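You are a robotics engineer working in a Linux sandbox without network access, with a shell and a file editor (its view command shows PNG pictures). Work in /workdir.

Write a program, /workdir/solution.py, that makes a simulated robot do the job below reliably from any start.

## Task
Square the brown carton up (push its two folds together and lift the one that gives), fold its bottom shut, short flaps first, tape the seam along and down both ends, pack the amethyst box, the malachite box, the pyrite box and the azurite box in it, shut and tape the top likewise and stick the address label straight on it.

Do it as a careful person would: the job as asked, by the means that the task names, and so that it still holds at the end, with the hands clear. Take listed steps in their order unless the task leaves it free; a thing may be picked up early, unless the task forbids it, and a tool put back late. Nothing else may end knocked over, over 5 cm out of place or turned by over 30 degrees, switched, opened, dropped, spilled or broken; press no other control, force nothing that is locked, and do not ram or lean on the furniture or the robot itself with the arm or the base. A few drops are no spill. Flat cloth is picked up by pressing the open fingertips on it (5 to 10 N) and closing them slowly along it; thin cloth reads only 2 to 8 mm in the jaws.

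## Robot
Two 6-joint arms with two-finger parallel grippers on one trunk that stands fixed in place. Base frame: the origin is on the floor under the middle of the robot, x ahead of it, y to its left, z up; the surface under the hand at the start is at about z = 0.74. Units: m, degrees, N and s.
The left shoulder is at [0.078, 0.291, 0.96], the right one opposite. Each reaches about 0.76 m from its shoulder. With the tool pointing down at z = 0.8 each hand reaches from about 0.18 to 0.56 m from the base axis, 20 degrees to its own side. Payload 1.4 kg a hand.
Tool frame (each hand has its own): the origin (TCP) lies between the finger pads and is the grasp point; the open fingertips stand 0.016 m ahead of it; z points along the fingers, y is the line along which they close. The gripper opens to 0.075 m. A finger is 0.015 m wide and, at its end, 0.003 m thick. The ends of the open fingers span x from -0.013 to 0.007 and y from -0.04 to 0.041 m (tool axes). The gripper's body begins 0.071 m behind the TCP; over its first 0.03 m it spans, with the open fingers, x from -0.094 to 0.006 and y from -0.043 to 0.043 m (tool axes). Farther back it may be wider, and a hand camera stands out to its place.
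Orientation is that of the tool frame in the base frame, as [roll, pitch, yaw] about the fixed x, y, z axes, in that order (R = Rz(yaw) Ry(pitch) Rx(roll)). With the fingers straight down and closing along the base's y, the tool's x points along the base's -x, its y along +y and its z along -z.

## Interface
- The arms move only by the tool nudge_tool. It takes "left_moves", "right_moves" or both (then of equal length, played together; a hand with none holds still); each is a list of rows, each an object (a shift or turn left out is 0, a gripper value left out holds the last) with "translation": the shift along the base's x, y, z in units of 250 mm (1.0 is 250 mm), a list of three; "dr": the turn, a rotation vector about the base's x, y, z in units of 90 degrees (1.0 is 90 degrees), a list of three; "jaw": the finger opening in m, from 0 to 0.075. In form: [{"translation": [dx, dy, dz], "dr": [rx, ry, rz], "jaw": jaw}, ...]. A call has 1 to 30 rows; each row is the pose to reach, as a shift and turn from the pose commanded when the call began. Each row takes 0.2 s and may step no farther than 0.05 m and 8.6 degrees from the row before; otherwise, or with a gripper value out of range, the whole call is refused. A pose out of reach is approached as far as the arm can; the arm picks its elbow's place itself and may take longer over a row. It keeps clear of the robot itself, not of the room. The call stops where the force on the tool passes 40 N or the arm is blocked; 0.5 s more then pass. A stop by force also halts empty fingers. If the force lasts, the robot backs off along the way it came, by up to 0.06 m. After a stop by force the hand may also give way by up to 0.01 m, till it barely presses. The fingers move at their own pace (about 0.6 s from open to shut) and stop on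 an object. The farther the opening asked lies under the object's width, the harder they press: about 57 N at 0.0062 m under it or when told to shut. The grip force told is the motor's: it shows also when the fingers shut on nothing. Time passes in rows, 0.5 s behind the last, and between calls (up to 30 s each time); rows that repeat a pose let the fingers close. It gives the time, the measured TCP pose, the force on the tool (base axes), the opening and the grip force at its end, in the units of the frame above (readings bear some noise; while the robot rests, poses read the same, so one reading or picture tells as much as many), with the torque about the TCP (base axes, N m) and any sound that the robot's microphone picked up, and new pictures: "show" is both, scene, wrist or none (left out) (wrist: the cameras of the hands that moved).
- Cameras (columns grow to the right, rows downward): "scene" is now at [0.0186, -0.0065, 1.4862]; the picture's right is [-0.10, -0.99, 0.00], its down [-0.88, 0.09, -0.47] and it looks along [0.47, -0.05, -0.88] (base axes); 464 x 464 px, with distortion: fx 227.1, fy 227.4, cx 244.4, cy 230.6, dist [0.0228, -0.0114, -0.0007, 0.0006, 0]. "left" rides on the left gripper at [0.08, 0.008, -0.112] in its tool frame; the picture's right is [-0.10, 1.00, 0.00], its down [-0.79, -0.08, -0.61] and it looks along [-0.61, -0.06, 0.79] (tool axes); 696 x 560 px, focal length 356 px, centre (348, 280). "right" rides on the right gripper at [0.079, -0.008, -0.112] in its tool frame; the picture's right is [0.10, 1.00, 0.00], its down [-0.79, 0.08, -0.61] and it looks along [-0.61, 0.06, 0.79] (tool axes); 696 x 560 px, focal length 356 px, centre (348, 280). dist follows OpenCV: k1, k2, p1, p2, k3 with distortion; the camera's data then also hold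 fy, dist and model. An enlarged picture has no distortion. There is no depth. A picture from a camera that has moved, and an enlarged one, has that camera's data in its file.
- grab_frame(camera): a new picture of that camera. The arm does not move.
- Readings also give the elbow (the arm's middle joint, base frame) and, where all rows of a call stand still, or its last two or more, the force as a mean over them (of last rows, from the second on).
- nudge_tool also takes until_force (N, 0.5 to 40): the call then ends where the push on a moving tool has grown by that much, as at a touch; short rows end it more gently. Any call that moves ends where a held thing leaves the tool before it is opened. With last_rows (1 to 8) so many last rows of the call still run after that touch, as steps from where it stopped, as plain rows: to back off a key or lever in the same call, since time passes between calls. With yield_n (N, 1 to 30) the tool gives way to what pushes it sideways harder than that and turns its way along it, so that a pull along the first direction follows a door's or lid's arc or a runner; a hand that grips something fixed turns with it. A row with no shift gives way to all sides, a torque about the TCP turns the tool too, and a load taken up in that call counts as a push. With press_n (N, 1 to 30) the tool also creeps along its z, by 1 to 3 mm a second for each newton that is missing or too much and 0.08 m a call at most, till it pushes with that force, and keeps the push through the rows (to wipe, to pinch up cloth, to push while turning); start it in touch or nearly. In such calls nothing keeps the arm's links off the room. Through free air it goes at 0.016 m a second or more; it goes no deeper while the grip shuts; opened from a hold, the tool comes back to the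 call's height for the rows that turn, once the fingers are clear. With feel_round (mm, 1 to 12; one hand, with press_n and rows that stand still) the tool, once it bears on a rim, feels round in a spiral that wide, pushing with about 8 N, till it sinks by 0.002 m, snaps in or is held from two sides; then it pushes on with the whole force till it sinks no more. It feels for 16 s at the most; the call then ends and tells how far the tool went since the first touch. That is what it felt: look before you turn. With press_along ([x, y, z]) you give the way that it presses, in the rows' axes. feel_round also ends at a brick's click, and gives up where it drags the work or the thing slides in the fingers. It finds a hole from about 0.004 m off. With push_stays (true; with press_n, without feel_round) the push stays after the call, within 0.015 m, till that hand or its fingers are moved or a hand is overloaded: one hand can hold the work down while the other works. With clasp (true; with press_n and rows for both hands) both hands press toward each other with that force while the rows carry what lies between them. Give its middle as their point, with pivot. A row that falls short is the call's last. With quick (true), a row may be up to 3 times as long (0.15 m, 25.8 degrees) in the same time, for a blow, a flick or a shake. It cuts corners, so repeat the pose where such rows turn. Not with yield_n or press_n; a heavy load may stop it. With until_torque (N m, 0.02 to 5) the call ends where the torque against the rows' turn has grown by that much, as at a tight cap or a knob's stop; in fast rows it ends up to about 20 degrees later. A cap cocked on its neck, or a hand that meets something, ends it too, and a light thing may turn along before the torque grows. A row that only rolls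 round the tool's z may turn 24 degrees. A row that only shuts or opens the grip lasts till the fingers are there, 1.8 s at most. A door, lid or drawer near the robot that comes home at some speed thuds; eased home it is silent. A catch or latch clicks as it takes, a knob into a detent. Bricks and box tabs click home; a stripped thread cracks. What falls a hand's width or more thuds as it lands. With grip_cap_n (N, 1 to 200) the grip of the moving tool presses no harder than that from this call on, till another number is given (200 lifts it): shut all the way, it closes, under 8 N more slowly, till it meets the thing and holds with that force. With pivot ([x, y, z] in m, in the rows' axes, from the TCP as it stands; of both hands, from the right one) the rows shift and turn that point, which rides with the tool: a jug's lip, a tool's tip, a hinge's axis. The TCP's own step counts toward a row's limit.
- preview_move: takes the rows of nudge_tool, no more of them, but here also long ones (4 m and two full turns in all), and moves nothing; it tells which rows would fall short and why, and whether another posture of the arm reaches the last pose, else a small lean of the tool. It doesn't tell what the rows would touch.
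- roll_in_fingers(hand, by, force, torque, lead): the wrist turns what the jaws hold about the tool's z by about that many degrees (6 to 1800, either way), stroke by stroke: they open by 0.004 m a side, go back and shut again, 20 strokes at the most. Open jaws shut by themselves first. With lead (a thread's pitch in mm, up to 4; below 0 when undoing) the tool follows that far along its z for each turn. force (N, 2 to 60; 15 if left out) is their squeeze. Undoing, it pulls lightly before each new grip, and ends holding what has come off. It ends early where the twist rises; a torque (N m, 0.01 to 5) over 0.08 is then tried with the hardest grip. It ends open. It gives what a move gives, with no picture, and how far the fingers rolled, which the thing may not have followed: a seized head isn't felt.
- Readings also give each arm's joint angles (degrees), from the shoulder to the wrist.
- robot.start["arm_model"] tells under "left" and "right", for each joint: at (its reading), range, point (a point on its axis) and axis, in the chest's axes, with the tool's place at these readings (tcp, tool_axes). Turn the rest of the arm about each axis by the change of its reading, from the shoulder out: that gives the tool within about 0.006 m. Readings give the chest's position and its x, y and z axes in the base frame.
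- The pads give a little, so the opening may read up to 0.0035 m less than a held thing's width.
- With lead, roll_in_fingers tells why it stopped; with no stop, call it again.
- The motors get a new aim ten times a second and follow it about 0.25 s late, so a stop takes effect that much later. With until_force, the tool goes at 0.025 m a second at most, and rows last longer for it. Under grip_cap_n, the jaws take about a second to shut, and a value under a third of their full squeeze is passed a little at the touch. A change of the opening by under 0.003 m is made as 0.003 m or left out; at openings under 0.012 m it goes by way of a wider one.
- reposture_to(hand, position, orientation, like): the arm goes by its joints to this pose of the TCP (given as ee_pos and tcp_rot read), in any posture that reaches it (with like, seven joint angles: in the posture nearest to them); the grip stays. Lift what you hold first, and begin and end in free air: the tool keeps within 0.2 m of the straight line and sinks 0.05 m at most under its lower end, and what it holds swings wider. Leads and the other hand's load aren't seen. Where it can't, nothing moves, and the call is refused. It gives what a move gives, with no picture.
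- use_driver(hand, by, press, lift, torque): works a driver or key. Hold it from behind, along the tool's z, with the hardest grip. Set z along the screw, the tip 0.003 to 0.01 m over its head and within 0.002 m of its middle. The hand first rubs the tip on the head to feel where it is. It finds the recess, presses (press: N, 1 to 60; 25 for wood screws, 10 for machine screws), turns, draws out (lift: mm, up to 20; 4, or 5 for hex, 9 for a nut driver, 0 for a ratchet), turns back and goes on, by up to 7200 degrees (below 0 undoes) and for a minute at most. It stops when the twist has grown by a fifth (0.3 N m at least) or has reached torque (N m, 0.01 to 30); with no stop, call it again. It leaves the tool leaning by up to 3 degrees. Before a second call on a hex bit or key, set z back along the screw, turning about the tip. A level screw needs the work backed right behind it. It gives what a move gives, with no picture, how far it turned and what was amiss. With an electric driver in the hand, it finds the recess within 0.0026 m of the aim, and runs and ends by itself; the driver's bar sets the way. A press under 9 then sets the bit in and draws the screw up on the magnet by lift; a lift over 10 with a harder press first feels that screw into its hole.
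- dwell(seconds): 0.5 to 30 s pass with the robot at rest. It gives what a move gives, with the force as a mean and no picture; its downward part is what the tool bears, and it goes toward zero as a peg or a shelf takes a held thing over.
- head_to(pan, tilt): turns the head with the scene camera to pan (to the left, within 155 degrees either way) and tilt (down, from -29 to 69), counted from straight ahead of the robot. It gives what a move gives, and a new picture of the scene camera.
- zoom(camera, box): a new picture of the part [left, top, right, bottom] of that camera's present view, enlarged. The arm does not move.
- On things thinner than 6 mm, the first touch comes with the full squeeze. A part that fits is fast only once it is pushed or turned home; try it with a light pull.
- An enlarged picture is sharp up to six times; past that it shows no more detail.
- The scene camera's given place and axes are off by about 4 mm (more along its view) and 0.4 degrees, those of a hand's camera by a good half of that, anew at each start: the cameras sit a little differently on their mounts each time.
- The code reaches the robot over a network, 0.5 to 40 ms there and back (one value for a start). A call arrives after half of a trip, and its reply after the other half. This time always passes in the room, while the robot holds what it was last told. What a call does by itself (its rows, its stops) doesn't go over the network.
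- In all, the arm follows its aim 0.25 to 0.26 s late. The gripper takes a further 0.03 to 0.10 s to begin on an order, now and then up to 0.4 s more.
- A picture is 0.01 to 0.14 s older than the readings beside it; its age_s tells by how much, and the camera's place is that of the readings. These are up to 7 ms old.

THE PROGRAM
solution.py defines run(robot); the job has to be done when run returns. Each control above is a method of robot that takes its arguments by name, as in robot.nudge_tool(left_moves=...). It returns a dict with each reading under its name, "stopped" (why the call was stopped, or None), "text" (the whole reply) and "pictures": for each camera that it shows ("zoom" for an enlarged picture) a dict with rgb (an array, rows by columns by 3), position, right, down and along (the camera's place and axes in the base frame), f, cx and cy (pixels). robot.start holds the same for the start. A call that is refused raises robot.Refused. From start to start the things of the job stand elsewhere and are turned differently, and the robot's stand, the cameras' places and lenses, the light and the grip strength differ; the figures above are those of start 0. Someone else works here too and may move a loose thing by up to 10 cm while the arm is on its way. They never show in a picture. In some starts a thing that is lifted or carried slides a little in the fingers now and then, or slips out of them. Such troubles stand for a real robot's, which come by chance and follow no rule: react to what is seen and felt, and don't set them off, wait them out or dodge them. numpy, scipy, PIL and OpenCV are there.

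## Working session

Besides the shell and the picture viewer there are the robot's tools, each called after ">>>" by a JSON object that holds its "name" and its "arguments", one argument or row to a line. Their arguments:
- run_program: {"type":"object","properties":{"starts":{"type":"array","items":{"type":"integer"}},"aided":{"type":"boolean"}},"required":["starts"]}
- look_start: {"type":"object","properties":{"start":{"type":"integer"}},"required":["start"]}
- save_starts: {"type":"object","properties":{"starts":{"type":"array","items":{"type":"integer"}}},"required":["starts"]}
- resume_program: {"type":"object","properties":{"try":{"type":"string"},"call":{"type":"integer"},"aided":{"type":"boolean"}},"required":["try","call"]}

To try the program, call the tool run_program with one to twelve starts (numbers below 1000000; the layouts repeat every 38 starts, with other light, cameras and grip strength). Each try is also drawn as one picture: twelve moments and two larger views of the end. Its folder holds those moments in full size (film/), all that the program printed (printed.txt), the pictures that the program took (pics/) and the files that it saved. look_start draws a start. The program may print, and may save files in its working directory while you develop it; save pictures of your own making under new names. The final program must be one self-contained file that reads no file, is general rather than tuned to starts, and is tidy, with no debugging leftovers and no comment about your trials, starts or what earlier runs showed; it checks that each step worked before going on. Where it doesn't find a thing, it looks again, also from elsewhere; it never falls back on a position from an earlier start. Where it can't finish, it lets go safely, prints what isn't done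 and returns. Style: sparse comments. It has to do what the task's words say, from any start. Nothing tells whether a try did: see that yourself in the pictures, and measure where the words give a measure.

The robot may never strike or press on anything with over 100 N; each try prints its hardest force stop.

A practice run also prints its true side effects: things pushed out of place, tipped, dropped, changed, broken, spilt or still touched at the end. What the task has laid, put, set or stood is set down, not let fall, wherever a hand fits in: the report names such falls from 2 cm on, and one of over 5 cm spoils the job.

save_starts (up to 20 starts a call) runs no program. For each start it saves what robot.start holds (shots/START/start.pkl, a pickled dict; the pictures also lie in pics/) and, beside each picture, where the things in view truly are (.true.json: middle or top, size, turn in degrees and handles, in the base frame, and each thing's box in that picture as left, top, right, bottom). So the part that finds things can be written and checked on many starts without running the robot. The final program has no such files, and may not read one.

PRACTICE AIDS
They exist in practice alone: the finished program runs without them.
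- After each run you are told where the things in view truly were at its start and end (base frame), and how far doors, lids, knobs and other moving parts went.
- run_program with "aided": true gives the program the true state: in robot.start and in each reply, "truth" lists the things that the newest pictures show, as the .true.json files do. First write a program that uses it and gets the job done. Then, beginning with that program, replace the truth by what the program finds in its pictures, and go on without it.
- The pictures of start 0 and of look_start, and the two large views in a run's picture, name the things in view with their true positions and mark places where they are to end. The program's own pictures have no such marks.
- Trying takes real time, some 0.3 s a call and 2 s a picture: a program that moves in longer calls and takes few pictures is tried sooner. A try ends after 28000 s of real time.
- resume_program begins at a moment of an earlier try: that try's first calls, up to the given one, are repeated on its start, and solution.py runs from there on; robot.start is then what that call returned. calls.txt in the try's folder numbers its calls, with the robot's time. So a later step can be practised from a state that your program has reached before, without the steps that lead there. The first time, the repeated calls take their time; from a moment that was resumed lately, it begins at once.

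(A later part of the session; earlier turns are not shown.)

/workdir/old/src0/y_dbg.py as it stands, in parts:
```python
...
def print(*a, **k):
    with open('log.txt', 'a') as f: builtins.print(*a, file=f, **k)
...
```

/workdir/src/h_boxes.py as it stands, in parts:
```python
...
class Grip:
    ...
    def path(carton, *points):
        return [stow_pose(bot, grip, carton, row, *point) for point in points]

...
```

```bash
cd /workdir && cat src/b_bot.py && cat src/z_run.py && cat tools/build.py && cat src/zz_dev.py | head -120
```

```text
# ------------------------------------------------------------------ motion

HANDS = ('left', 'right')
TIP = vec(-0.003, 0, 0.014)
PARK = vec(-60, -15, 125, 62, 90, -30)
TABLE_TOP = block((0.6, 0, TABLE - 0.05), (1.0, 2.0, 0.1), 0)


class Trouble(Exception):
    pass


def blend(a, b, t):
    return a[0] + (b[0] - a[0]) * t, from_rotvec(rotvec(b[1] @ a[1].T) * t) @ a[1]


def raised(pose, height):
    return (pose[0] + UP * height, *pose[1:])


def joint_path(hand, a, b, count):
    qa, qb = joints(hand, a[0], a[1])[0], joints(hand, b[0], b[1])[0]
    return [links(hand, qa + (qb - qa) * (i + 1) / count)[4:] for i in range(count)]


class Bot:
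    """Absolute moves on top of nudge_tool.

    A pose is (position, axes, opening or None) as the arm reads it; a goal is a pose for each hand that moves.
    Places are given as the head's camera sees them; offset leads from those to each arm's readings.
    """

    def __init__(self, robot):
        self.robot = robot
        self.now = dict(robot.start)
        self.aim = {h: self.read(h) for h in HANDS}
        self.offset = {h: np.zeros(3) for h in HANDS}
        self.load = {h: () for h in HANDS}
        self.astray = set()

    def note(self, reply):
        self.now.update(reply)
        return reply

    def read(self, hand):
        R = Rotation.from_euler('xyz', self.now[hand + '_tcp_rot'], degrees=True).as_matrix()
        return vec(*self.now[hand + '_ee_pos']), R

    def width(self, hand):
        return self.now[hand + '_width']

    def point(self, hand, at=TIP):
        p, R = self.read(hand)
        return p + R @ at - self.offset[hand]

    def pose(self, hand, P, R, jaw=None, at=TIP, force=None, torque=None):
        """The aim that puts the tool's point `at` on P, pushing with this force."""
        p = P + self.offset[hand] - R @ at
        return (p, R, jaw) if force is None else (*loaded(hand, p, R, force, torque), jaw)

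    def shifted(self, hand, by, jaw=None):
        return self.aim[hand][0] + by, self.aim[hand][1], jaw

    def balls(self, hand, pose):
        opening = pose[2] if len(pose) > 2 and pose[2] is not None else self.width(hand)
        return arm_balls(hand, pose[0] - self.offset[hand], pose[1], opening, self.load[hand])

    def sweep(self, *goals):
        """The balls of the arms at all these goals."""
        balls = [self.balls(h, pose) for goal in goals for h, pose in goal.items()]
        return np.vstack([middles for middles, _ in balls]), np.concatenate([radii for _, radii in balls])

    def play(self, paths, slack=1.0, **options):
        """Runs equally long lists of poses, one row for each; a few rows may fall a little short."""
        moves = {}
        for h, path in paths.items():
            p0, R0 = self.aim[h]
            moves[h + '_moves'] = [
                {'translation': ((p - p0) / 0.25).tolist(), 'dr': (rotvec(R @ R0.T) / (np.pi / 2)).tolist(),
                 **({} if jaw is None else {'jaw': float(jaw)})} for p, R, jaw in path[:30]]
        try:
            reply = self.note(self.robot.nudge_tool(**moves, **options))
        except self.robot.Refused as refusal:
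            raise Trouble(f'a move was refused: {refusal}')
        why = reply['stopped'] or next((text for key, text in reply.items() if 'out of reach' in key), '')
        done = int(re.search(r'row (\d+)|$', why)[1] or 1) if why else 30
        self.aim.update({h: path[:done][-1][:2] for h, path in paths.items()})
        if reply['stopped']:
            goal, self.aim = {h: (*self.aim[h], None) for h in HANDS}, {h: self.read(h) for h in HANDS}
            lost = [h for h in HANDS if self.load[h] and h + ' hand' in why and 'left the tool' in why]
            self.load.update(dict.fromkeys(lost, ()))
            # Card that springs from the fingers ends a call as a dropped load does.
            if lost or 'left the tool' not in why:
                raise Trouble(f'a move ended early: {why}')
            self.go({**goal, **{h: path[:done][-1] for h, path in paths.items()}})
        elif why:
            short = re.search(r'short by ([\d.]+) m and ([\d.]+)', why)
            slack -= max(float(short[1]) / 0.014, float(short[2]) / 9, 0.15) if short else 2
            hands = {h for h in paths if any(key.startswith(h + ' hand out of reach') for key in reply)}
            self.astray |= hands
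            if slack < 0:
                self.aim.update({h: self.read(h) for h in hands})
                raise Trouble(f'a move fell short: {why}')
        if done < len(next(iter(paths.values()))):
            self.play({h: path[done:] for h, path in paths.items()}, slack, **options)

    def go(self, *goals, step=0.025, turn=6.0, hold=0, **options):
        """Straight lines through the goals."""
        paths = {h: [] for goal in goals for h in goal}
        last = {h: (*self.aim[h], None) for h in paths}
        for goal in goals:
            goal = {**last, **goal}
            n = max(max(np.linalg.norm(g[0] - last[h][0]) / step, angle_of(g[1] @ last[h][1].T) / turn) for h, g in goal.items())
            n = max(1, int(np.ceil(n - 1e-6)))
            for h, g in goal.items():
                paths[h] += [(*blend(last[h], g, (i + 1) / n), g[2]) for i in range(n)]
            last = goal
        self.play({h: path + path[-1:] * hold for h, path in paths.items()}, **options)

    def grip(self, hand, opening, rows=4, **options):
        self.play({hand: [(*self.aim[hand], opening)] * rows}, **options)
        return self.width(hand)

    def wait(self, seconds):
        self.note(self.robot.dwell(seconds=seconds))

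    def lag(self, hand):
        return self.read(hand)[0] - self.aim[hand][0]

    def settle(self, *hands):
        """Takes up what the hands rest off their aims, unless it is more than free air or a row that fell short explains."""
        goal = {h: (*self.aim[h], None) for h in hands
                if np.linalg.norm(self.lag(h) + UP * 0.007) < (0.045 if h in self.astray else 0.02)
                and (np.linalg.norm(self.lag(h)) > 0.0025 or angle_of(self.read(h)[1] @ self.aim[h][1].T) > 1.5)}
        self.astray -= set(hands)
        for h in goal:
            self.aim[h] = self.read(h)
        if goal:
            self.go(goal)

    def route(self, hand, goal, blocks):
        """Waypoints to a pose that keep the arm clear of the blocks."""
        start = (*self.aim[hand], None)
        wide = max(self.width(hand), goal[2] or 0)

        def clear(pose):
            return min(gap(*self.balls(hand, (pose[0], pose[1], wide)), blocks), 0.021 + room(hand, pose) / 1000)

        def lifted(pose, height):
            shoulder = vec(0.06, 0.3 * SIDE[hand], pose[0][2])
            for inward in (0, 0.03, 0.06, 0.1):
                higher = (pose[0] + UP * height + unit(shoulder - pose[0]) * inward, pose[1], None)
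                if room(hand, higher) > 3:
                    return [higher]
            return []

        need, best = min(0.025, clear(start), clear(goal)) - 0.003, None
        for a, b in ((0, 0), (0.05, 0), (0, 0.05), (0.05, 0.05), (0.1, 0.05), (0.05, 0.1), (0.1, 0.1), (0.16, 0.16), (0.22, 0.22)):
            way = (lifted(start, a) if a else []) + (lifted(goal, b) if b else []) + [goal]
            least = min(clear(p) for u, v in zip([start] + way, way) for p in joint_path(hand, u, v, 10))
            if least >= need:
                return way
            if best is None or least > best[0]:
                best = least, way
        return best[1]

    def travel(self, goal, blocks, pace=0.04):
        """Goes to a goal by the joints, which never leaves the arms' reach."""
        paths = {}
        for h, pose in goal.items():
            last, paths[h] = self.aim[h], []
            for way in self.route(h, pose, blocks + [TABLE_TOP]):
                for count in range(1, 100):
                    leg = joint_path(h, last, way, count)
                    if all(np.linalg.norm(u[0] - v[0]) < pace and angle_of(u[1] @ v[1].T) < pace * 205
                           for u, v in zip([last] + leg, leg)):
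                        break
                paths[h] += [(*p, way[2]) for p in leg]
                last = way
        count = max(map(len, paths.values()))
        self.play({h: path + path[-1:] * (count - len(path)) for h, path in paths.items()})


# --------------------------------------------------------------------- run

def try_to(action, *arguments):
    try:
        action(*arguments)
    except Trouble as trouble:
        print(trouble)


def draw_back(job, hand):
    """Takes the push off a hand and brings it clear of the work; it keeps a load."""
    bot = job.bot
    has_gun = hand == 'right' and job.gun_grip is not None
    p, R = bot.read(hand)
    parked = np.linalg.norm(p - links(hand, PARK)[4]) < 0.06
    p = p + UP * (0.035 if has_gun else 0.005)
    bot.go({hand: (p, R, None)}, step=0.01)
    if not bot.load[hand] and 0.001 < bot.width(hand) < 0.066 and (hand, job.label_state) != ('left', 'held'):
        bot.grip(hand, np.clip(bot.width(hand) + 0.012, 0.03, 0.075))
    for way in (UP * 0.06,) if has_gun else (R[:, 2] * -0.05, UP * 0.04):
        if not parked and room(hand, (p + way, R)) > 2:
            p = p + way
            bot.go({hand: (p, R, None)}, step=0.012)


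def let_go_safely(job):
    """Sets down what the hands still hold, and parks them."""
    bot = job.bot
    for hand in HANDS:
        if bot.width(hand) < 0.012:
            bot.load[hand] = ()
    if not bot.load['right']:
        job.gun_grip = None
    for hand in HANDS:
        try_to(draw_back, job, hand)
    for hand in HANDS:
        if hand == 'right' and job.gun_grip is not None:
            try_to(put_gun, job, job.gun_from)
        elif bot.load[hand]:
            try_to(put_box, job, *job.held_box)
    try_to(job.park)
    try_to(bot.settle, *(hand for hand in HANDS if not bot.load[hand]))


def recover(job):
    let_go_safely(job)
    if job.spot is not None:
        if job.carton.stance != 'flat' or job.others:
            job.recognise()
        job.look_round()


ATTEMPTS = 8
SHUTTING = (('fold the short flaps', fold_short_flaps), ('fold the long flaps', fold_long_flaps), ('tape one end', tape_end),
            ('turn the carton round', turn_round), ('tape the other end', tape_end))
STEPS = (('find the things', survey), ('find the fingertips', calibrate), ('square the carton up', square_up),
         ('stand it bottom up', stand_up), *((f'{what} (bottom)', step) for what, step in SHUTTING),
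         ('turn it upright', turn_upright), ('pack the boxes', pack), *((f'{what} (top)', step) for what, step in SHUTTING),
         ('stick the label on', stick_label), ('put the tape gun back', return_gun))


def carry_out(job, what, step):
    for job.attempt in range(ATTEMPTS):
        try:
            if job.attempt:
                recover(job)
            step(job)
            return True
        except Trouble as trouble:
            print(f'{what}: {trouble}')
    return False


def run(robot):
    job = Job(robot)
    for done, (what, step) in enumerate(STEPS):
        if not carry_out(job, what, step):
            let_go_safely(job)
            if job.gun is not None and job.gun_home is not None and step is not return_gun:
                try_to(return_gun, job)
                let_go_safely(job)
            print('Not done: ' + '; '.join(what for what, _ in STEPS[done:]))
            return
    print('All done.')
#!/usr/bin/env python3
# build.py            final program;   build.py dev [python lines...]   with the dev hooks
import sys,glob,re
dev=len(sys.argv)>1
parts=[f for f in sorted(glob.glob('/workdir/src/*.py')) if dev or 'zz_' not in f]
s=''.join(open(f).read() for f in parts)+''.join(a+'\n' for a in sys.argv[2:])
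if not dev: s=re.sub(r"\n *print\('   .*","",s)
compile(s,'solution.py','exec')
open('/workdir/solution.py','w').write(s)
print('built',len(s.splitlines()),'lines')


import pickle, glob, builtins, traceback, os
np.set_printoptions(precision=3, suppress=True, linewidth=200)
def log(*a):
    with open('log.txt', 'a') as f: builtins.print(*a, file=f)
print = log
KNOWN = {}
def truth(b):
    d = {t['name'].replace('brown carton', 'C'): t for t in b.now.get('truth') or []}; KNOWN.update(d); return d
def tcarton(d):
    for a, c in (('C', 'C back wall'), ('C left wall', 'C right wall'), ('C left top flap', 'C right top flap'), ('C left bottom flap', 'C right bottom flap'), ('C front top flap', 'C back top flap'), ('C front bottom flap', 'C back bottom flap')):
        if a in d and c in d: k = 'pivot' if 'flap' in a else 'centre'; return (vec(*d[a][k]) + vec(*d[c][k])) / 2
def tstate(b):
    d = truth(b); m = tcarton(d); s = '' if m is None else 'C' + mm(m)
    if 'C' in d: s += f" y{d['C']['yaw']:.0f} t{d['C']['tilt']}"
    g = lambda n: f"{d[n]['now']:.0f}" if n in d else '?'
    s += ' W' + g('C left wall')
    for e in ('bottom', 'top'): s += f' {e[0].upper()}' + '/'.join(g(f'C {w} {e} flap') for w in ('left', 'right', 'front', 'back'))
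    return s
def inside(b):
    d = truth(b)
    if 'C inside' not in KNOWN: return '?'
    c = KNOWN['C inside']; P = vec(*c.get('centre', c.get('top'))); yaw = wrap(c['yaw'] - 90, 180)
    return ' '.join(f"{n[:3]}{mm((rot(UP, -yaw) @ (vec(*d[n + ' box']['centre']) - level(P))) * vec(1, -1, 1))}y{wrap(d[n + ' box']['yaw'] - yaw, 180):.0f}" for n in BOXES if n + ' box' in d and apart(d[n + ' box']['centre'], P) < 0.12)
def mm(v): return '[' + ' '.join(f'{x*1000:.0f}' for x in v) + ']'
def caller():
    return '<'.join(f.name for f in traceback.extract_stack()[::-1] if f.name[0] not in '<_' and f.name not in ('caller', 'go', 'play', 'run', 'look', 'attempt', 'carry_out'))[:48]
def tgun(b):
    t = truth(b).get('red tape gun')
    return '' if t is None else f"G{mm(t['centre'])}y{t['yaw']:.0f}t{t['tilt']}"
def rollpos(b):
    if JOB.gun_grip is not WORKING: return ''
    c = JOB.carton; d = b.point('right', WORKING.in_hand(ROLLER)) - c.at(); return 'R' + mm((d @ c.right, d @ c.ahead, d[2]))
_play = Bot.play
def _p(self, paths, slack=1.0, **o):
    for h, path in paths.items():
        w = min(path, key=lambda p: room(h, p))
        if room(h, w) < 1.5: log('   !! reach', caller(), h, round(room(h, w)), np.round(joints(h, w[0], w[1])[0]))
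    free = JOB.gun_grip is WORKING and 'right' in paths and self.load['right'] and 'carry_gun' in caller() and len(paths['right']) > 8
    if free and DROP[1] < DROPS and RNG.uniform() < CHANCE:
        k = int(len(paths['right']) * RNG.uniform(0.15, 0.95)); DROP[1] += 1; d, DROP[1] = DROP[1], 99
        _play(self, {h: p[:k] for h, p in paths.items()}, slack, **o)
        log('  FORCED DROP', caller(), rollpos(self)); self.load['right'] = ()
        p, R = self.aim['right']; _play(self, {'right': [(p, R, 0.06)] * 4 + [(p - R[:, 2] * 0.015 * i + UP * 0.005 * i, R, 0.06) for i in (1, 2, 3, 4)] + [(p - R[:, 2] * 0.06 + UP * 0.02, R, 0.0)] * 3}, 5); DROP[1] = d
        JOB.look((0.42, -0.2, 0.8), 0.7); log('     fell', tgun(self), tstate(self))
        raise Trouble('forced drop')
    try: _play(self, paths, slack, **o)
    finally:
        with open('moves.txt', 'a') as f: builtins.print(f"{self.now['t']:.0f}", caller()[:30], *[f"{h[0]}{mm(self.point(h))} e{mm(self.read(h)[0]-self.aim[h][0])} w{self.width(h)*1000:.0f}" for h in paths], rollpos(self), tgun(self) if 'gun' in caller() else '', tstate(self), self.now.pop('sound', ''), file=f)
Bot.play = _p
_Pic = Picture.__init__
def _pi(self, data, shade=None): _Pic(self, data, shade); self.data = data
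Picture.__init__ = _pi
SHOTS = []
def _keep(job, pic, kind):
    os.makedirs('looks', exist_ok=True); b = job.bot
    n = f"looks/{b.now['t']:07.1f}_{len(SHOTS):03d}.pkl"; SHOTS.append(n)
    pickle.dump(dict(data=pic.data, shade=pic.shade, who=caller(), kind=kind, now={k: v for k, v in b.now.items() if k not in ('pictures', 'text')},
                     offset={h: v.copy() for h, v in b.offset.items()}, things=freeze(dict(carton=job.carton, gun=job.gun, label=job.label, **job.boxes))), open(n, 'wb'))
    return pic
def freeze(o):
    if isinstance(o, Thing): return ('THING', type(o).__name__, dict(o.__dict__))
    if isinstance(o, Picture): return ('PIC', o.data)
    if isinstance(o, dict): return {k: freeze(v) for k, v in o.items()}
    return o
def thaw(o):
    if isinstance(o, tuple) and len(o) and isinstance(o[0], str) and o[0] == 'THING': return globals()[o[1]](**{k: v for k, v in o[2].items() if k != 'front'})
    if isinstance(o, tuple) and len(o) and isinstance(o[0], str) and o[0] == 'PIC': return Picture(o[1])
    if isinstance(o, dict): return {k: thaw(v) for k, v in o.items()}
    return o
_look, _lookf, _see = Job.look, Job.look_from, Job.see_carton
Job.look = lambda self, *a: _keep(self, _look(self, *a), 'scene')
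Job.look_from = lambda self, h: _keep(self, _lookf(self, h), h)
_fc = fit_carton
def fit_carton(pic, guess, wide):
    r, sc = _fc(pic, guess, wide); b = JOB.bot; m = tcarton(truth(b))
    e = '' if r is None or m is None else mm((r.centre + KNOWN.get('cam', 0) - m)[:2])
    log(f"  {b.now['t']:.0f} see {caller()[11:].replace('see_carton<', '')[:26]}", r and f'{r.stance[:2]}{mm(r.centre[:2])} y{r.yaw:.0f} s{r.skew:.0f}', f'sc{sc:.2f} err{e}', tstate(b))
    return r, sc
def tip_boxes(job):
    for k in range(TIPS):
        job.park(); lie = ('on end', 'on side')[(k + int(RNG.integers(2))) % 2]; plans = []
        for name, box in job.boxes.items():
            if box.lie != 'flat': continue
            for turn, (a, b) in itertools.product((0, 180) if lie == 'on end' else (90, -90), ((-35, 45), (45, -35))):
                g = Grip('left', turn, a, 0, 0.014); bl = job.blocks(box)
                if g.margin(job, box, bl) > 3:
                    for _ in range(60):
                        there = Box(vec(RNG.uniform(job.table_from + 0.06, 0.55), RNG.uniform(0.05, 0.38), 0), RNG.uniform(-180, 180))
                        g2 = Grip('left', turn, b, 0, 0.002 if lie == 'on end' else 0.009)
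                        if g2.margin(job, there, bl) > 3 and gap(there.top[None] - UP * 0.025, 0.045, bl) > 0: plans.append((name, g, there, g2)); break
        if not plans: log('  no tip plan'); continue
        name, g, there, g2 = plans[int(RNG.integers(len(plans)))]
        try: take_box(job, name, [g]); put_box(job, there, g2)
        except Trouble as t: log('  tip trouble', t); let_go_safely(job)
        job.look_round(); t = truth(job.bot).get(name + ' box'); b = job.boxes[name]
        log('  TIPPED', name, lie, t and (mm(t['centre']), t['yaw'], t['tilt']), 'seen', mm(b.centre), round(b.yaw), b.lie)
_put = put_box
def put_box(job, there, grip):
    _put(job, there, grip)
    if grip.lie != 'flat':
        job.look_from(grip.hand); log('  RIGHTED', grip, mm(there.centre), round(there.yaw), [(n[:3], mm(t['centre']), t['yaw'], t['tilt']) for n, t in truth(job.bot).items() if n.endswith(' box') and apart(t['centre'], there.centre) < 0.05])
_twist = check_label_is_off
def check_label_is_off(job):
    if job.label_state == 'held': job.look_from('left')
    _twist(job)
def _key(b): return (round(b.now['t'], 1), *b.now['left_ee_pos'], *b.now['right_ee_pos'])
def run(robot):
    global JOB
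    global RNG
    job = JOB = Job(robot); b = job.bot; first = 0; RNG = np.random.default_rng(int(abs(b.now['left_ee_pos'][0]) * 1e4) + SEED)
    if FORCE:
        ck = pickle.load(open('/workdir/runs/' + FORCE, 'rb')); job.__dict__.update(thaw(ck['job'])); b.offset = ck['bot']['offset']; KNOWN.update(ck['known']); first = ck['i']
        recover(job)
    elif b.now['t'] > 1:
        for fn in sorted(glob.glob('/workdir/runs/*/ck_*.pkl'))[::-1]:
            ck = pickle.load(open(fn, 'rb'))
            if abs(ck['key'][0] - b.now['t']) < 0.35 and np.allclose(ck['key'][1:], _key(b)[1:], atol=0.0012):
                job.__dict__.update(thaw(ck['job'])); b.__dict__.update(ck['bot']); KNOWN.update(ck['known']); first = ck['i']; log('resumed', fn); break
```

```bash
cd /workdir && ls runs/131_start468/pics | grep png | awk -F_ '$1>=495 && $1<=565' | tr '\n' ' '; python3 - <<'E'
from PIL import Image
import glob
d='/workdir/runs/131_start468/'
fs=[d+'pics/'+n for n in ('503_zoom.png','509_zoom.png','542_zoom.png','543_zoom.png','545_zoom.png')]+[d+'film/06_1040s.png']
ims=[Image.open(f).convert('RGB') for f in fs]
W=Image.new('RGB',(1500,1000))
for i,im in enumerate(ims):
    im.thumbnail((500,500)); W.paste(im,((i%3)*500,(i//3)*500))
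W.save('/tmp/m.png')
E
```

```text
495_zoom.png 498_zoom.png 505_zoom.png 508_zoom.png 515_zoom.png 517_zoom.png 532_zoom.png 535_zoom.png 542_zoom.png 546_right.png 553_zoom.png 558_zoom.png 560_zoom.png Traceback (most recent call last):
  File "<stdin>", line 5, in <module>
    fp = builtins.open(filename, "rb")
FileNotFoundError: [Errno 2] No such file or directory: '/workdir/runs/131_start468/pics/503_zoom.png'
```

View /tmp/m.png

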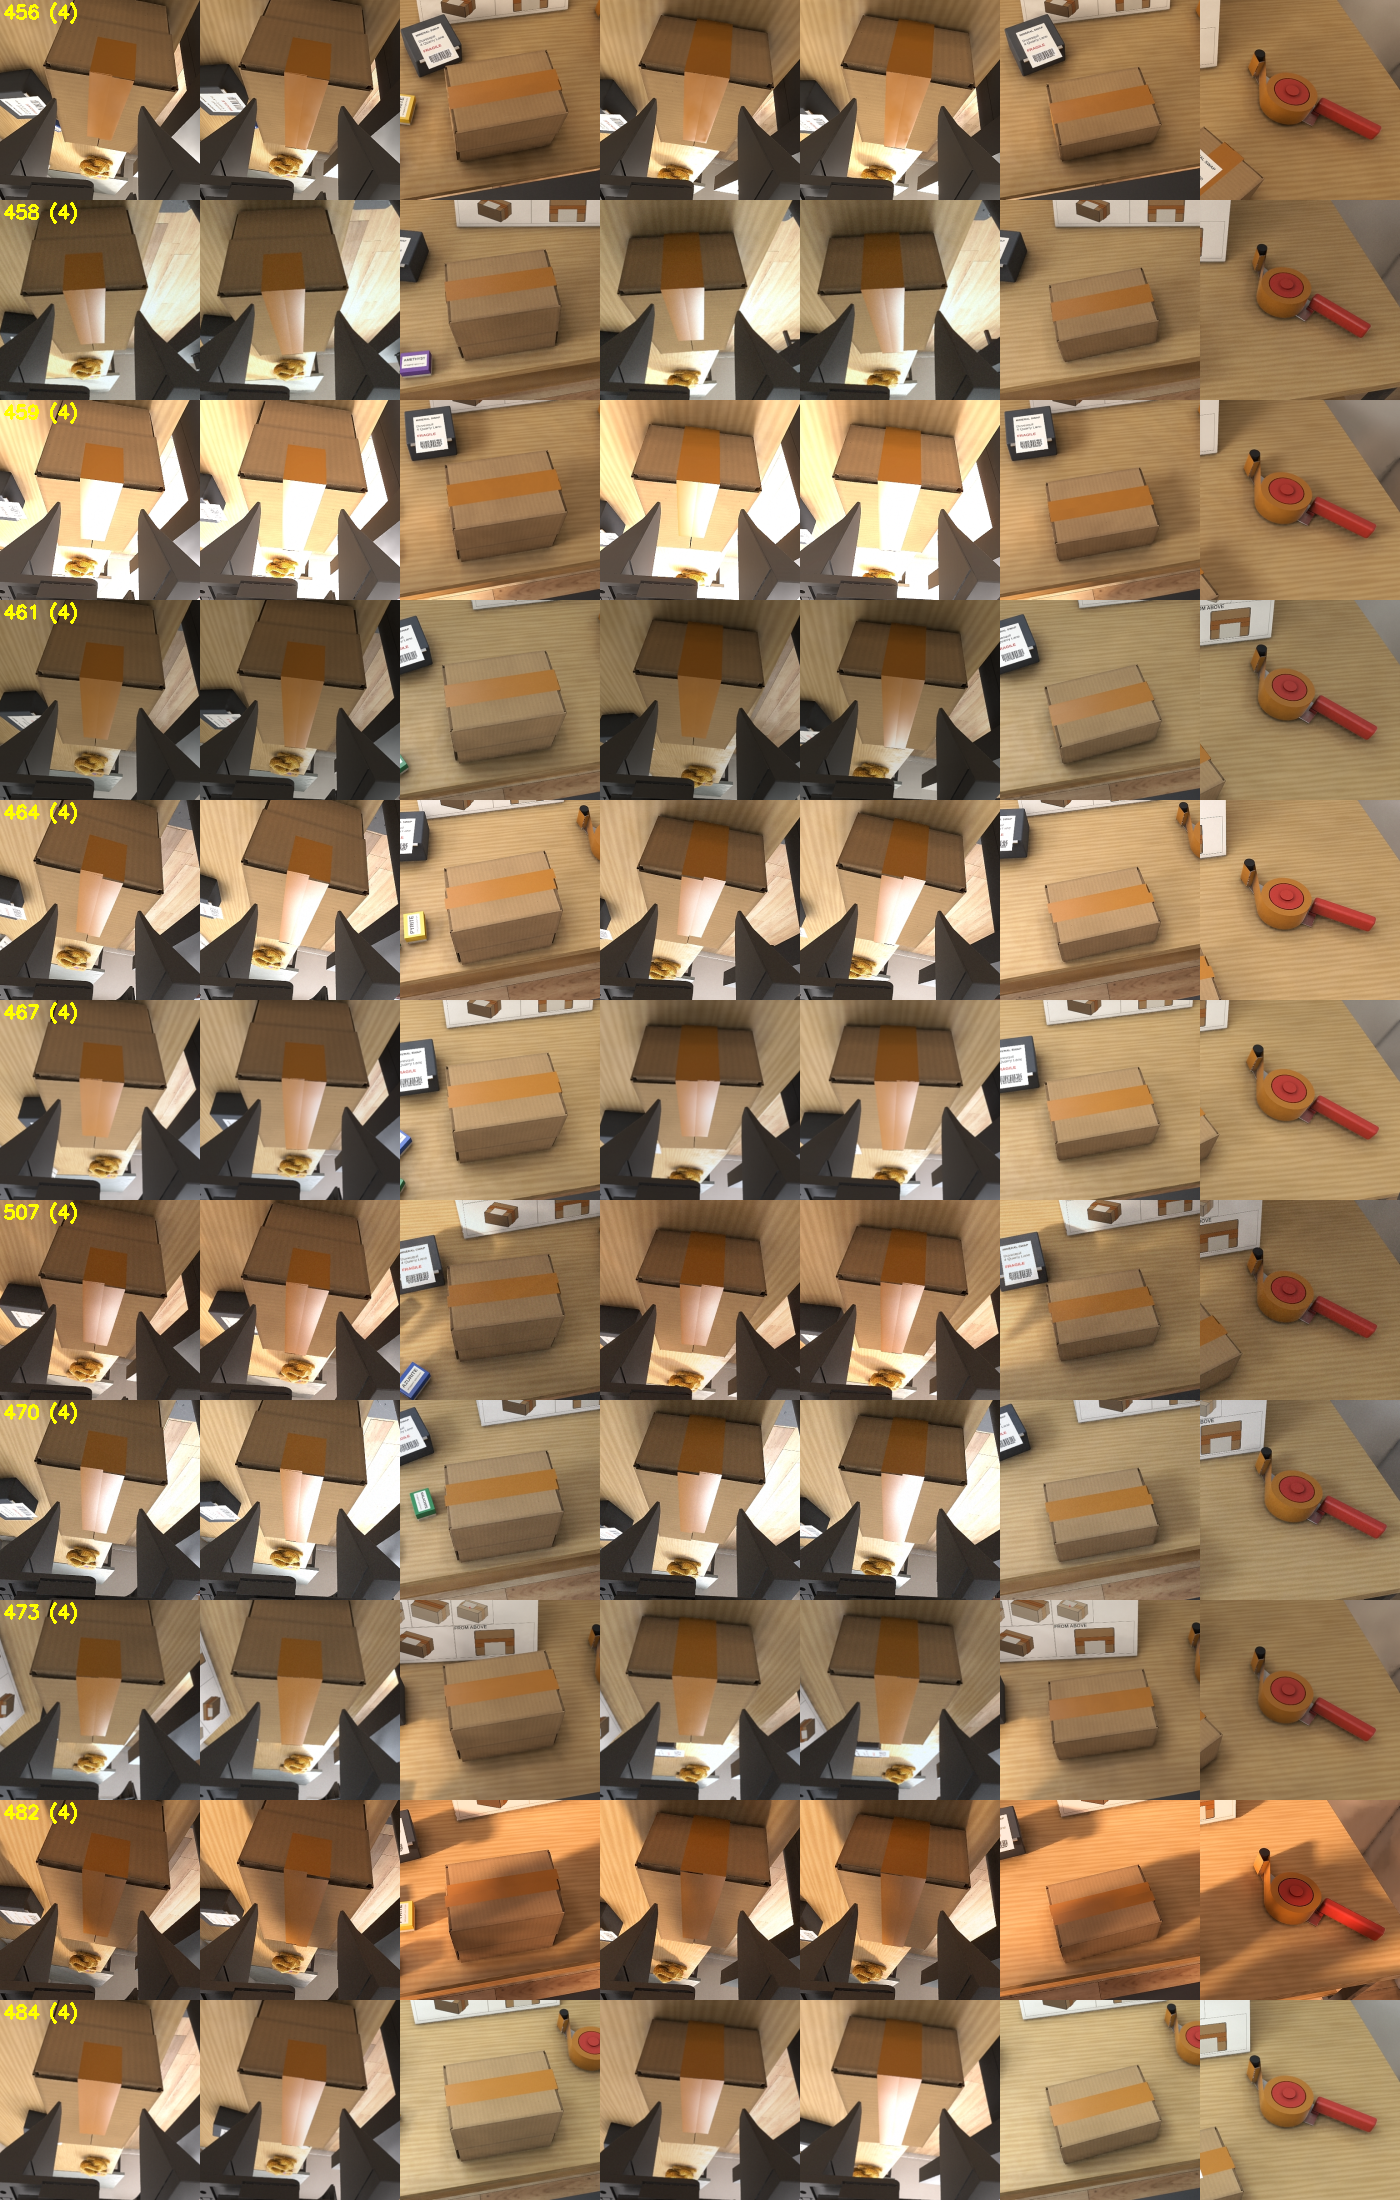

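```bash
cd /workdir && ls runs/131_start468/pics | grep png | awk -F_ '$1>=540 && $1<=612' | tr '\n' ' '; python3 - <<'E'
from PIL import Image
import glob,os
d='/workdir/runs/131_start468/'
al=sorted(f for f in glob.glob(d+'pics/*.png') if int(os.path.basename(f)[:3])>=553)
fs=[al[i] for i in (0,2,3,4,7)]+[d+'film/06_1040s.png']
print(fs)
ims=[Image.open(f).convert('RGB') for f in fs]
W=Image.new('RGB',(1500,1000))
for i,im in enumerate(ims):
    im.thumbnail((500,500)); W.paste(im,((i%3)*500,(i//3)*500))
W.save('/tmp/m2.png')
E
```

```text
542_zoom.png 546_right.png 553_zoom.png 558_zoom.png 560_zoom.png 594_zoom.png 595_zoom.png 597_zoom.png 598_zoom.png 599_zoom.png 600_scene.png 601_zoom.png 602_zoom.png 603_zoom.png 604_zoom.png 605_scene.png 606_zoom.png 607_zoom.png 608_zoom.png 609_zoom.png 610_scene.png 612_left.png ['/workdir/runs/131_start468/pics/553_zoom.png', '/workdir/runs/131_start468/pics/560_zoom.png', '/workdir/runs/131_start468/pics/594_zoom.png', '/workdir/runs/131_start468/pics/595_zoom.png', '/workdir/runs/131_start468/pics/599_zoom.png', '/workdir/runs/131_start468/film/06_1040s.png']
```

View /tmp/m2.png

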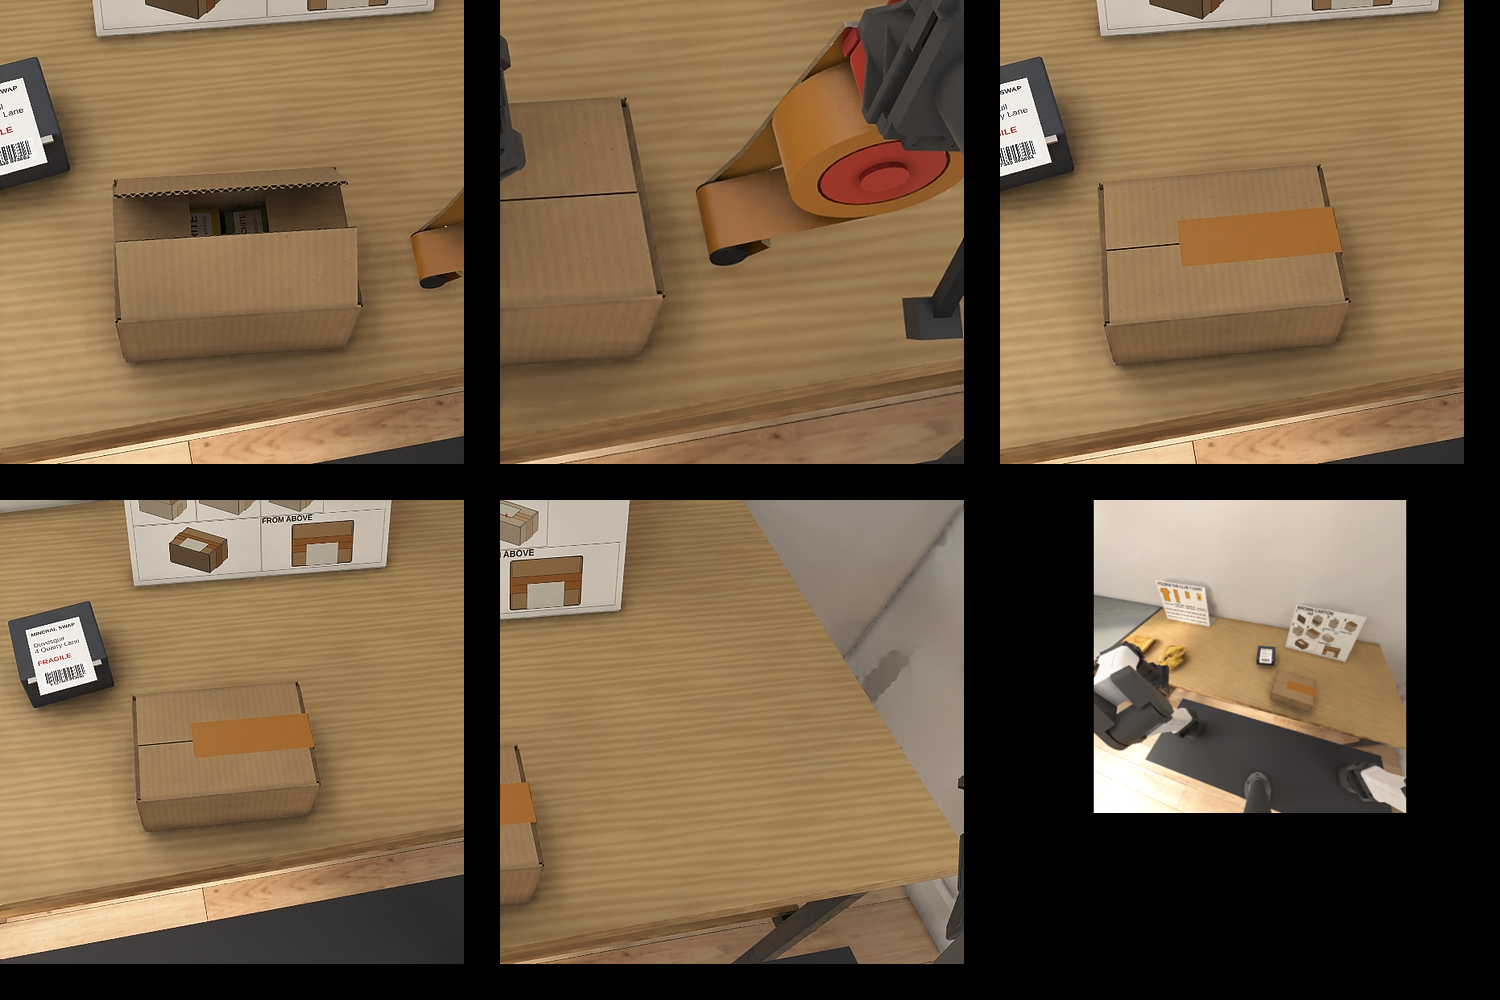

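```bash
cd /workdir && ls runs/123_start237; cat runs/123_start237/printed.txt | head -20; cat runs/123_start237/log.txt 2>/dev/null | head -30; wc -l runs/123_start237/solution.py; tail -30 runs/123_start237/solution.py; cat runs/122_start237/printed.txt | head -3; sed -n 120,200p src/zz_dev.py
```

```text
calls.txt
film.png
printed.txt
solution.py
stopped in row 13 (right hand): the held thing left the tool; the commanded pose is now the measured one [0.3501, -0.3038, 1.1186]
11 runs/123_start237/solution.py
def run(robot):
    def show(r):
        for t in r.get('truth') or []:
            if 'gun' in t['name']: print(round(r['t'], 1), t['centre'], t['yaw'], t['tilt'])
    print(robot.start.get('stopped'), robot.start['right_ee_pos'])
    show(robot.start)
    for _ in range(3):
        show(robot.grab_frame(camera='scene'))
        robot.dwell(seconds=0.5)
    for pan, tilt in ((-40, 69), (-80, 69), (-120, 69)):
        show(robot.head_to(pan=pan, tilt=tilt))
tape one end (bottom): a move ended early: stopped in row 13 (right hand): the held thing left the tool; the commanded pose is now the measured one
tape one end (bottom): not found: tape gun
tape one end (bottom): not found: tape gun
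                job.__dict__.update(thaw(ck['job'])); b.__dict__.update(ck['bot']); KNOWN.update(ck['known']); first = ck['i']; log('resumed', fn); break
        else: log('NO CHECKPOINT'); return
    for i, (what, step) in enumerate(STEPS):
        if i < first: continue
        pickle.dump(dict(key=_key(b), i=i, known=KNOWN, job=freeze({k: v for k, v in job.__dict__.items() if k not in ('robot', 'bot', 'held_box')}),
                         bot={k: v for k, v in b.__dict__.items() if k not in ('robot', 'now')}), open(f'ck_{i:02d}.pkl', 'wb'))
        if i >= LAST: break
        log(f"== {i} {step.__name__} t={b.now['t']}")
        try:
            if i == 2: tip_boxes(job)
            if i == 2 and ONLY_BOXES: log(carry_out(job, '  TROUBLE', clear_boxes)); return
            if not carry_out(job, '  TROUBLE', step): let_go_safely(job); raise Trouble('gave up')
        except Exception as e:
            log('FAILED', repr(e) if isinstance(e, Trouble) else traceback.format_exc()[-900:]); log(tstate(b)); job.look((0.42, -0.1, 0.8), 0.8); return
        if i == 0 and b.now.get('truth'):
            d = truth(b); es = [vec(*d[n + ' box']['centre']) - k.centre for n, k in job.boxes.items() if n + ' box' in d]
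            KNOWN['cam'] = level(np.mean(es, axis=0)) if es else np.zeros(3)
            if CHEAT:
                for h in HANDS: b.offset[h] = KNOWN['cam'].copy()
            log('  cam', mm(KNOWN['cam'][:2]), 'flat', mm(job.carton.centre[:2]), round(job.carton.yaw), job.carton.turned, 'spot', mm(job.spot[:2]), 'edge', round(job.table_from, 2), 'gun', mm(job.gun.centre[:2]), round(job.gun.yaw))
        if step is calibrate: log('  offsets', *[mm(b.offset[h]) for h in HANDS])
    log('end', b.now['t'], tstate(b))
TIPS = 0; ONLY_BOXES = False; DROP = [None, 0]; DROPS = 0; CHANCE = 0.6; SEED = 0; LAST = 99; CHEAT = False; FORCE = None
```

```bash
cd /workdir && head -3 runs/123_start237/calls.txt; tail -12 runs/123_start237/calls.txt | tr '\n' ';'; echo; python3 - <<'E'
L=[l.split() for l in open('/workdir/runs/123_start237/calls.txt')]
print([ (l[0],round(float(l[1])-float(p[1]),1)) for p,l in zip(L[-32:],L[-31:])])
E
cat > solution.py <<'E'
def run(robot):
    def show(r):
        for t in r.get('truth') or []:
            if 'gun' in t['name']: print(round(r['t'], 1), t['centre'], t['yaw'], t['tilt'])
    s = robot.start
    print(s.get('stopped'), s['right_ee_pos'], s['right_tcp_rot'], s['right_width'], s['right_force'], s.get('sound'))
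    print(s.get('text', '')[:900])
    show(s)
    for _ in range(2):
        show(robot.grab_frame(camera='scene'))
        show(robot.grab_frame(camera='right'))
        print(robot.dwell(seconds=0.5).get('sound'))
    for pan, tilt in ((-40, 69), (-80, 69)):
        show(robot.head_to(pan=pan, tilt=tilt))
    raise SystemError('probe only')
E
```

```text
1 3.2 s nudge_tool
2 4.3 s head_to
3 5.0 s nudge_tool
157 292.7 s nudge_tool;158 295.4 s nudge_tool;159 299.2 s nudge_tool;160 299.2 s grab_frame;161 300.3 s dwell;162 300.3 s grab_frame;163 301.3 s dwell;164 301.4 s grab_frame;165 302.4 s dwell;166 303.8 s head_to;167 305.2 s head_to;168 306.8 s head_to;
[('138', 0.9), ('139', 0.0), ('140', 6.0), ('141', 0.7), ('142', 5.6), ('143', 0.0), ('144', 1.5), ('145', 0.1), ('146', 1.3), ('147', 1.5), ('148', 0.8), ('149', 0.7), ('150', 0.8), ('151', 0.7), ('152', 0.7), ('153', 0.7), ('154', 0.8), ('155', 0.9), ('156', 0.7), ('157', 0.8), ('158', 2.7), ('159', 3.8), ('160', 0.0), ('161', 1.1), ('162', 0.0), ('163', 1.0), ('164', 0.1), ('165', 1.0), ('166', 1.4), ('167', 1.4), ('168', 1.6)]
```

>>> {"name": "resume_program", "arguments": {
  "try": "131_start468",
  "call": 534,
  "aided": true
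}}

```text
start 468: the program crashed; ended at 1029 s after 8 calls; force stops 0; side effects: swap gun on the floor; picture: runs/132_start468/film.png
truly, at the start (base frame, m): brown carton middle [0.352, -0.107, 0.742], turned -70.0 degrees; amethyst box middle [0.287, 0.057, 0.757], turned -172.0 degrees; brown carton inside top [0.312, -0.121, 0.813], turned -70.0 degrees; malachite box middle [0.588, 0.248, 0.757], turned 169.0 degrees; pyrite box middle [0.434, 0.142, 0.757], turned -87.0 degrees; azurite box middle [0.32, 0.168, 0.757], turned 151.0 degrees; address label middle [0.554, 0.106, 0.815], turned -81.0 degrees; brown carton left bottom flap middle [0.265, -0.101, 0.748], turned to 0.0 degrees (shut 90.0, open 0.0); brown carton front bottom flap middle [0.273, -0.135, 0.742], turned to 0.0 degrees (shut 90.0, open 0.0); brown carton left wall middle [0.34, -0.074, 0.748], turned to 2.0 degrees (shut 90.0, open 0.0); brown carton left top flap middle [0.415, -0.047, 0.748], turned to 0.0 degrees (shut 90.0, open 0.0); brown carton back bottom flap middle [0.32, -0.267, 0.751], turned to 0.0 degrees (shut 90.0, open 0.0); label feeder middle [0.58, 0.11, 0.777], turned -81.0 degrees; brown carton front top flap middle [0.431, -0.078, 0.742], turned to 0.0 degrees (shut 90.0, open 0.0); brown carton back wall middle [0.399, -0.239, 0.751], turned to 178.0 degrees (shut 90.0, open 0.0); brown carton back top flap middle [0.478, -0.21, 0.751], turned to 0.0 degrees (shut 90.0, open 0.0)
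truly, at the end (base frame, m): brown carton middle [0.304, -0.081, 0.79], turned 86.0 degrees; amethyst box middle [0.345, -0.064, 0.763], turned 172.0 degrees; brown carton inside top [0.375, -0.086, 0.748], turned 86.0 degrees; malachite box middle [0.41, -0.117, 0.763], turned -3.0 degrees; pyrite box middle [0.414, -0.069, 0.763], turned -3.0 degrees; azurite box middle [0.34, -0.113, 0.763], turned 172.0 degrees; address label middle [0.554, 0.106, 0.815], turned -81.0 degrees; brown carton left top flap middle [0.37, -0.158, 0.826], turned to 103.5 degrees (shut 90.0, open 0.0); brown carton left wall middle [0.368, -0.193, 0.79], turned to 89.8 degrees (shut 90.0, open 0.0); brown carton back top flap middle [0.411, -0.089, 0.837], turned to 91.3 degrees (shut 90.0, open 0.0); brown carton front top flap middle [0.339, -0.084, 0.837], turned to 91.1 degrees (shut 90.0, open 0.0); brown carton left bottom flap middle [0.37, -0.157, 0.745], turned to 89.7 degrees (shut 90.0, open 0.0); brown carton right top flap middle [0.38, -0.014, 0.825], turned to 104.5 degrees (shut 90.0, open 0.0); brown carton front bottom flap middle [0.339, -0.084, 0.742], turned to 90.1 degrees (shut 90.0, open 0.0)
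truly, parts that move: brown carton left bottom flap turns from 90 (shut) to 0 (open) degrees: 0 at the start, 0 to 164 on the way, 89.7 at the end; brown carton front bottom flap turns from 90 (shut) to 0 (open) degrees: 0 at the start, 0 to 91.2 on the way, 90.1 at the end; brown carton left wall turns from 90 (shut) to 0 (open) degrees: 2 at the start, 2 to 135 on the way, 89.8 at the end; brown carton left top flap turns from 90 (shut) to 0 (open) degrees: 0 at the start, 0 to 164.9 on the way, 103.5 at the end; brown carton back bottom flap turns from 90 (shut) to 0 (open) degrees: 0 at the start, -11.9 to 91.2 on the way, 90.1 at the end; brown carton front top flap turns from 90 (shut) to 0 (open) degrees: 0 at the start, -0.4 to 91.1 on the way, 91.1 at the end; brown carton back wall turns from 90 (shut) to 0 (open) degrees: 178 at the start, 45 to 178 on the way, 90.2 at the end; brown carton back top flap turns from 90 (shut) to 0 (open) degrees: 0 at the start, -4.6 to 91.4 on the way, 91.3 at the end
stopped in row 14 (right hand): the held thing left the tool; the commanded pose is now the measured one [0.3583, -0.3368, 1.0985] [128.8, 83.7, 123.8] 0.0 [0.7, 1.2, 0.9] None
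t: 1024.4
left_ee_pos: [0.1428, 0.4808, 0.945]
left_tcp_rot: [176.2, 7.2, -151.0]
left_force: [0.8, 0.6, 0.0]
left_wrist_torque: [-0.02, 0.0, 0.01]
left_width: 0.0349
left_grasp_force: 0.0
left_joint angles: [-59.3, -15.2, 0.0, 125.0, 62.1, 89.7, -30.1]
left_elbow: [0.0352, 0.257, 1.2149]
right_ee_pos: [0.3583, -0.3368, 1.0985]
right_tcp_rot: [128.8, 83.7, 123.8]
right_force: [0.7, 1.2, 0.9]
right_wrist_torque: [0.04, 0.05, -0.07]
right_width: 0.0
right_grasp_force: 45.3
right_joint angles: [-11.3, -51.1, 0.0, 147.3, -2.2, 83.5, 4.5]
right_elbow: [-0.1219, -0.264, 1.1258]
right joints allow a turn about the tool's z of: [110.0, -120.0]
chest position: [-0.0, -0.0001, 0.9601]
chest axes: [[1.0, 0.0, 0.0], [0.0, 1.0, 0.0], [0.0, 0.0, 1.0]]
head pan, tilt: [-9.9, 57.9]
heard: snap, thud
stopped in row 14 (right hand): the held thing left the tool; the commanded pose is now the measured one
None
None
Traceback (most recent call last):
  File "solution.py", line 15, in run
    raise SystemError('probe only')
SystemError: probe only
```

```bash
cd /workdir && cp old/final_c.py solution.py
```

```text
(no output)
```

```bash
cd /workdir && ls runs/132_start468/pics; python3 - <<'E'
from PIL import Image
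import glob,os
fs=sorted(glob.glob('/workdir/runs/132_start468/pics/*.png'))[-6:]
print(fs)
W=Image.new('RGB',(1500,1000))
for i,f in enumerate(fs):
    im=Image.open(f).convert('RGB'); im.thumbnail((500,500)); W.paste(im,((i%3)*500,(i//3)*500))
W.save('/tmp/m2.png')
E
```

```text
589_scene.json
589_scene.png
590_right.json
590_right.png
592_scene.json
592_scene.png
593_right.json
593_right.png
595_scene.json
595_scene.png
596_scene.json
596_scene.png
['/workdir/runs/132_start468/pics/589_scene.png', '/workdir/runs/132_start468/pics/590_right.png', '/workdir/runs/132_start468/pics/592_scene.png', '/workdir/runs/132_start468/pics/593_right.png', '/workdir/runs/132_start468/pics/595_scene.png', '/workdir/runs/132_start468/pics/596_scene.png']
```

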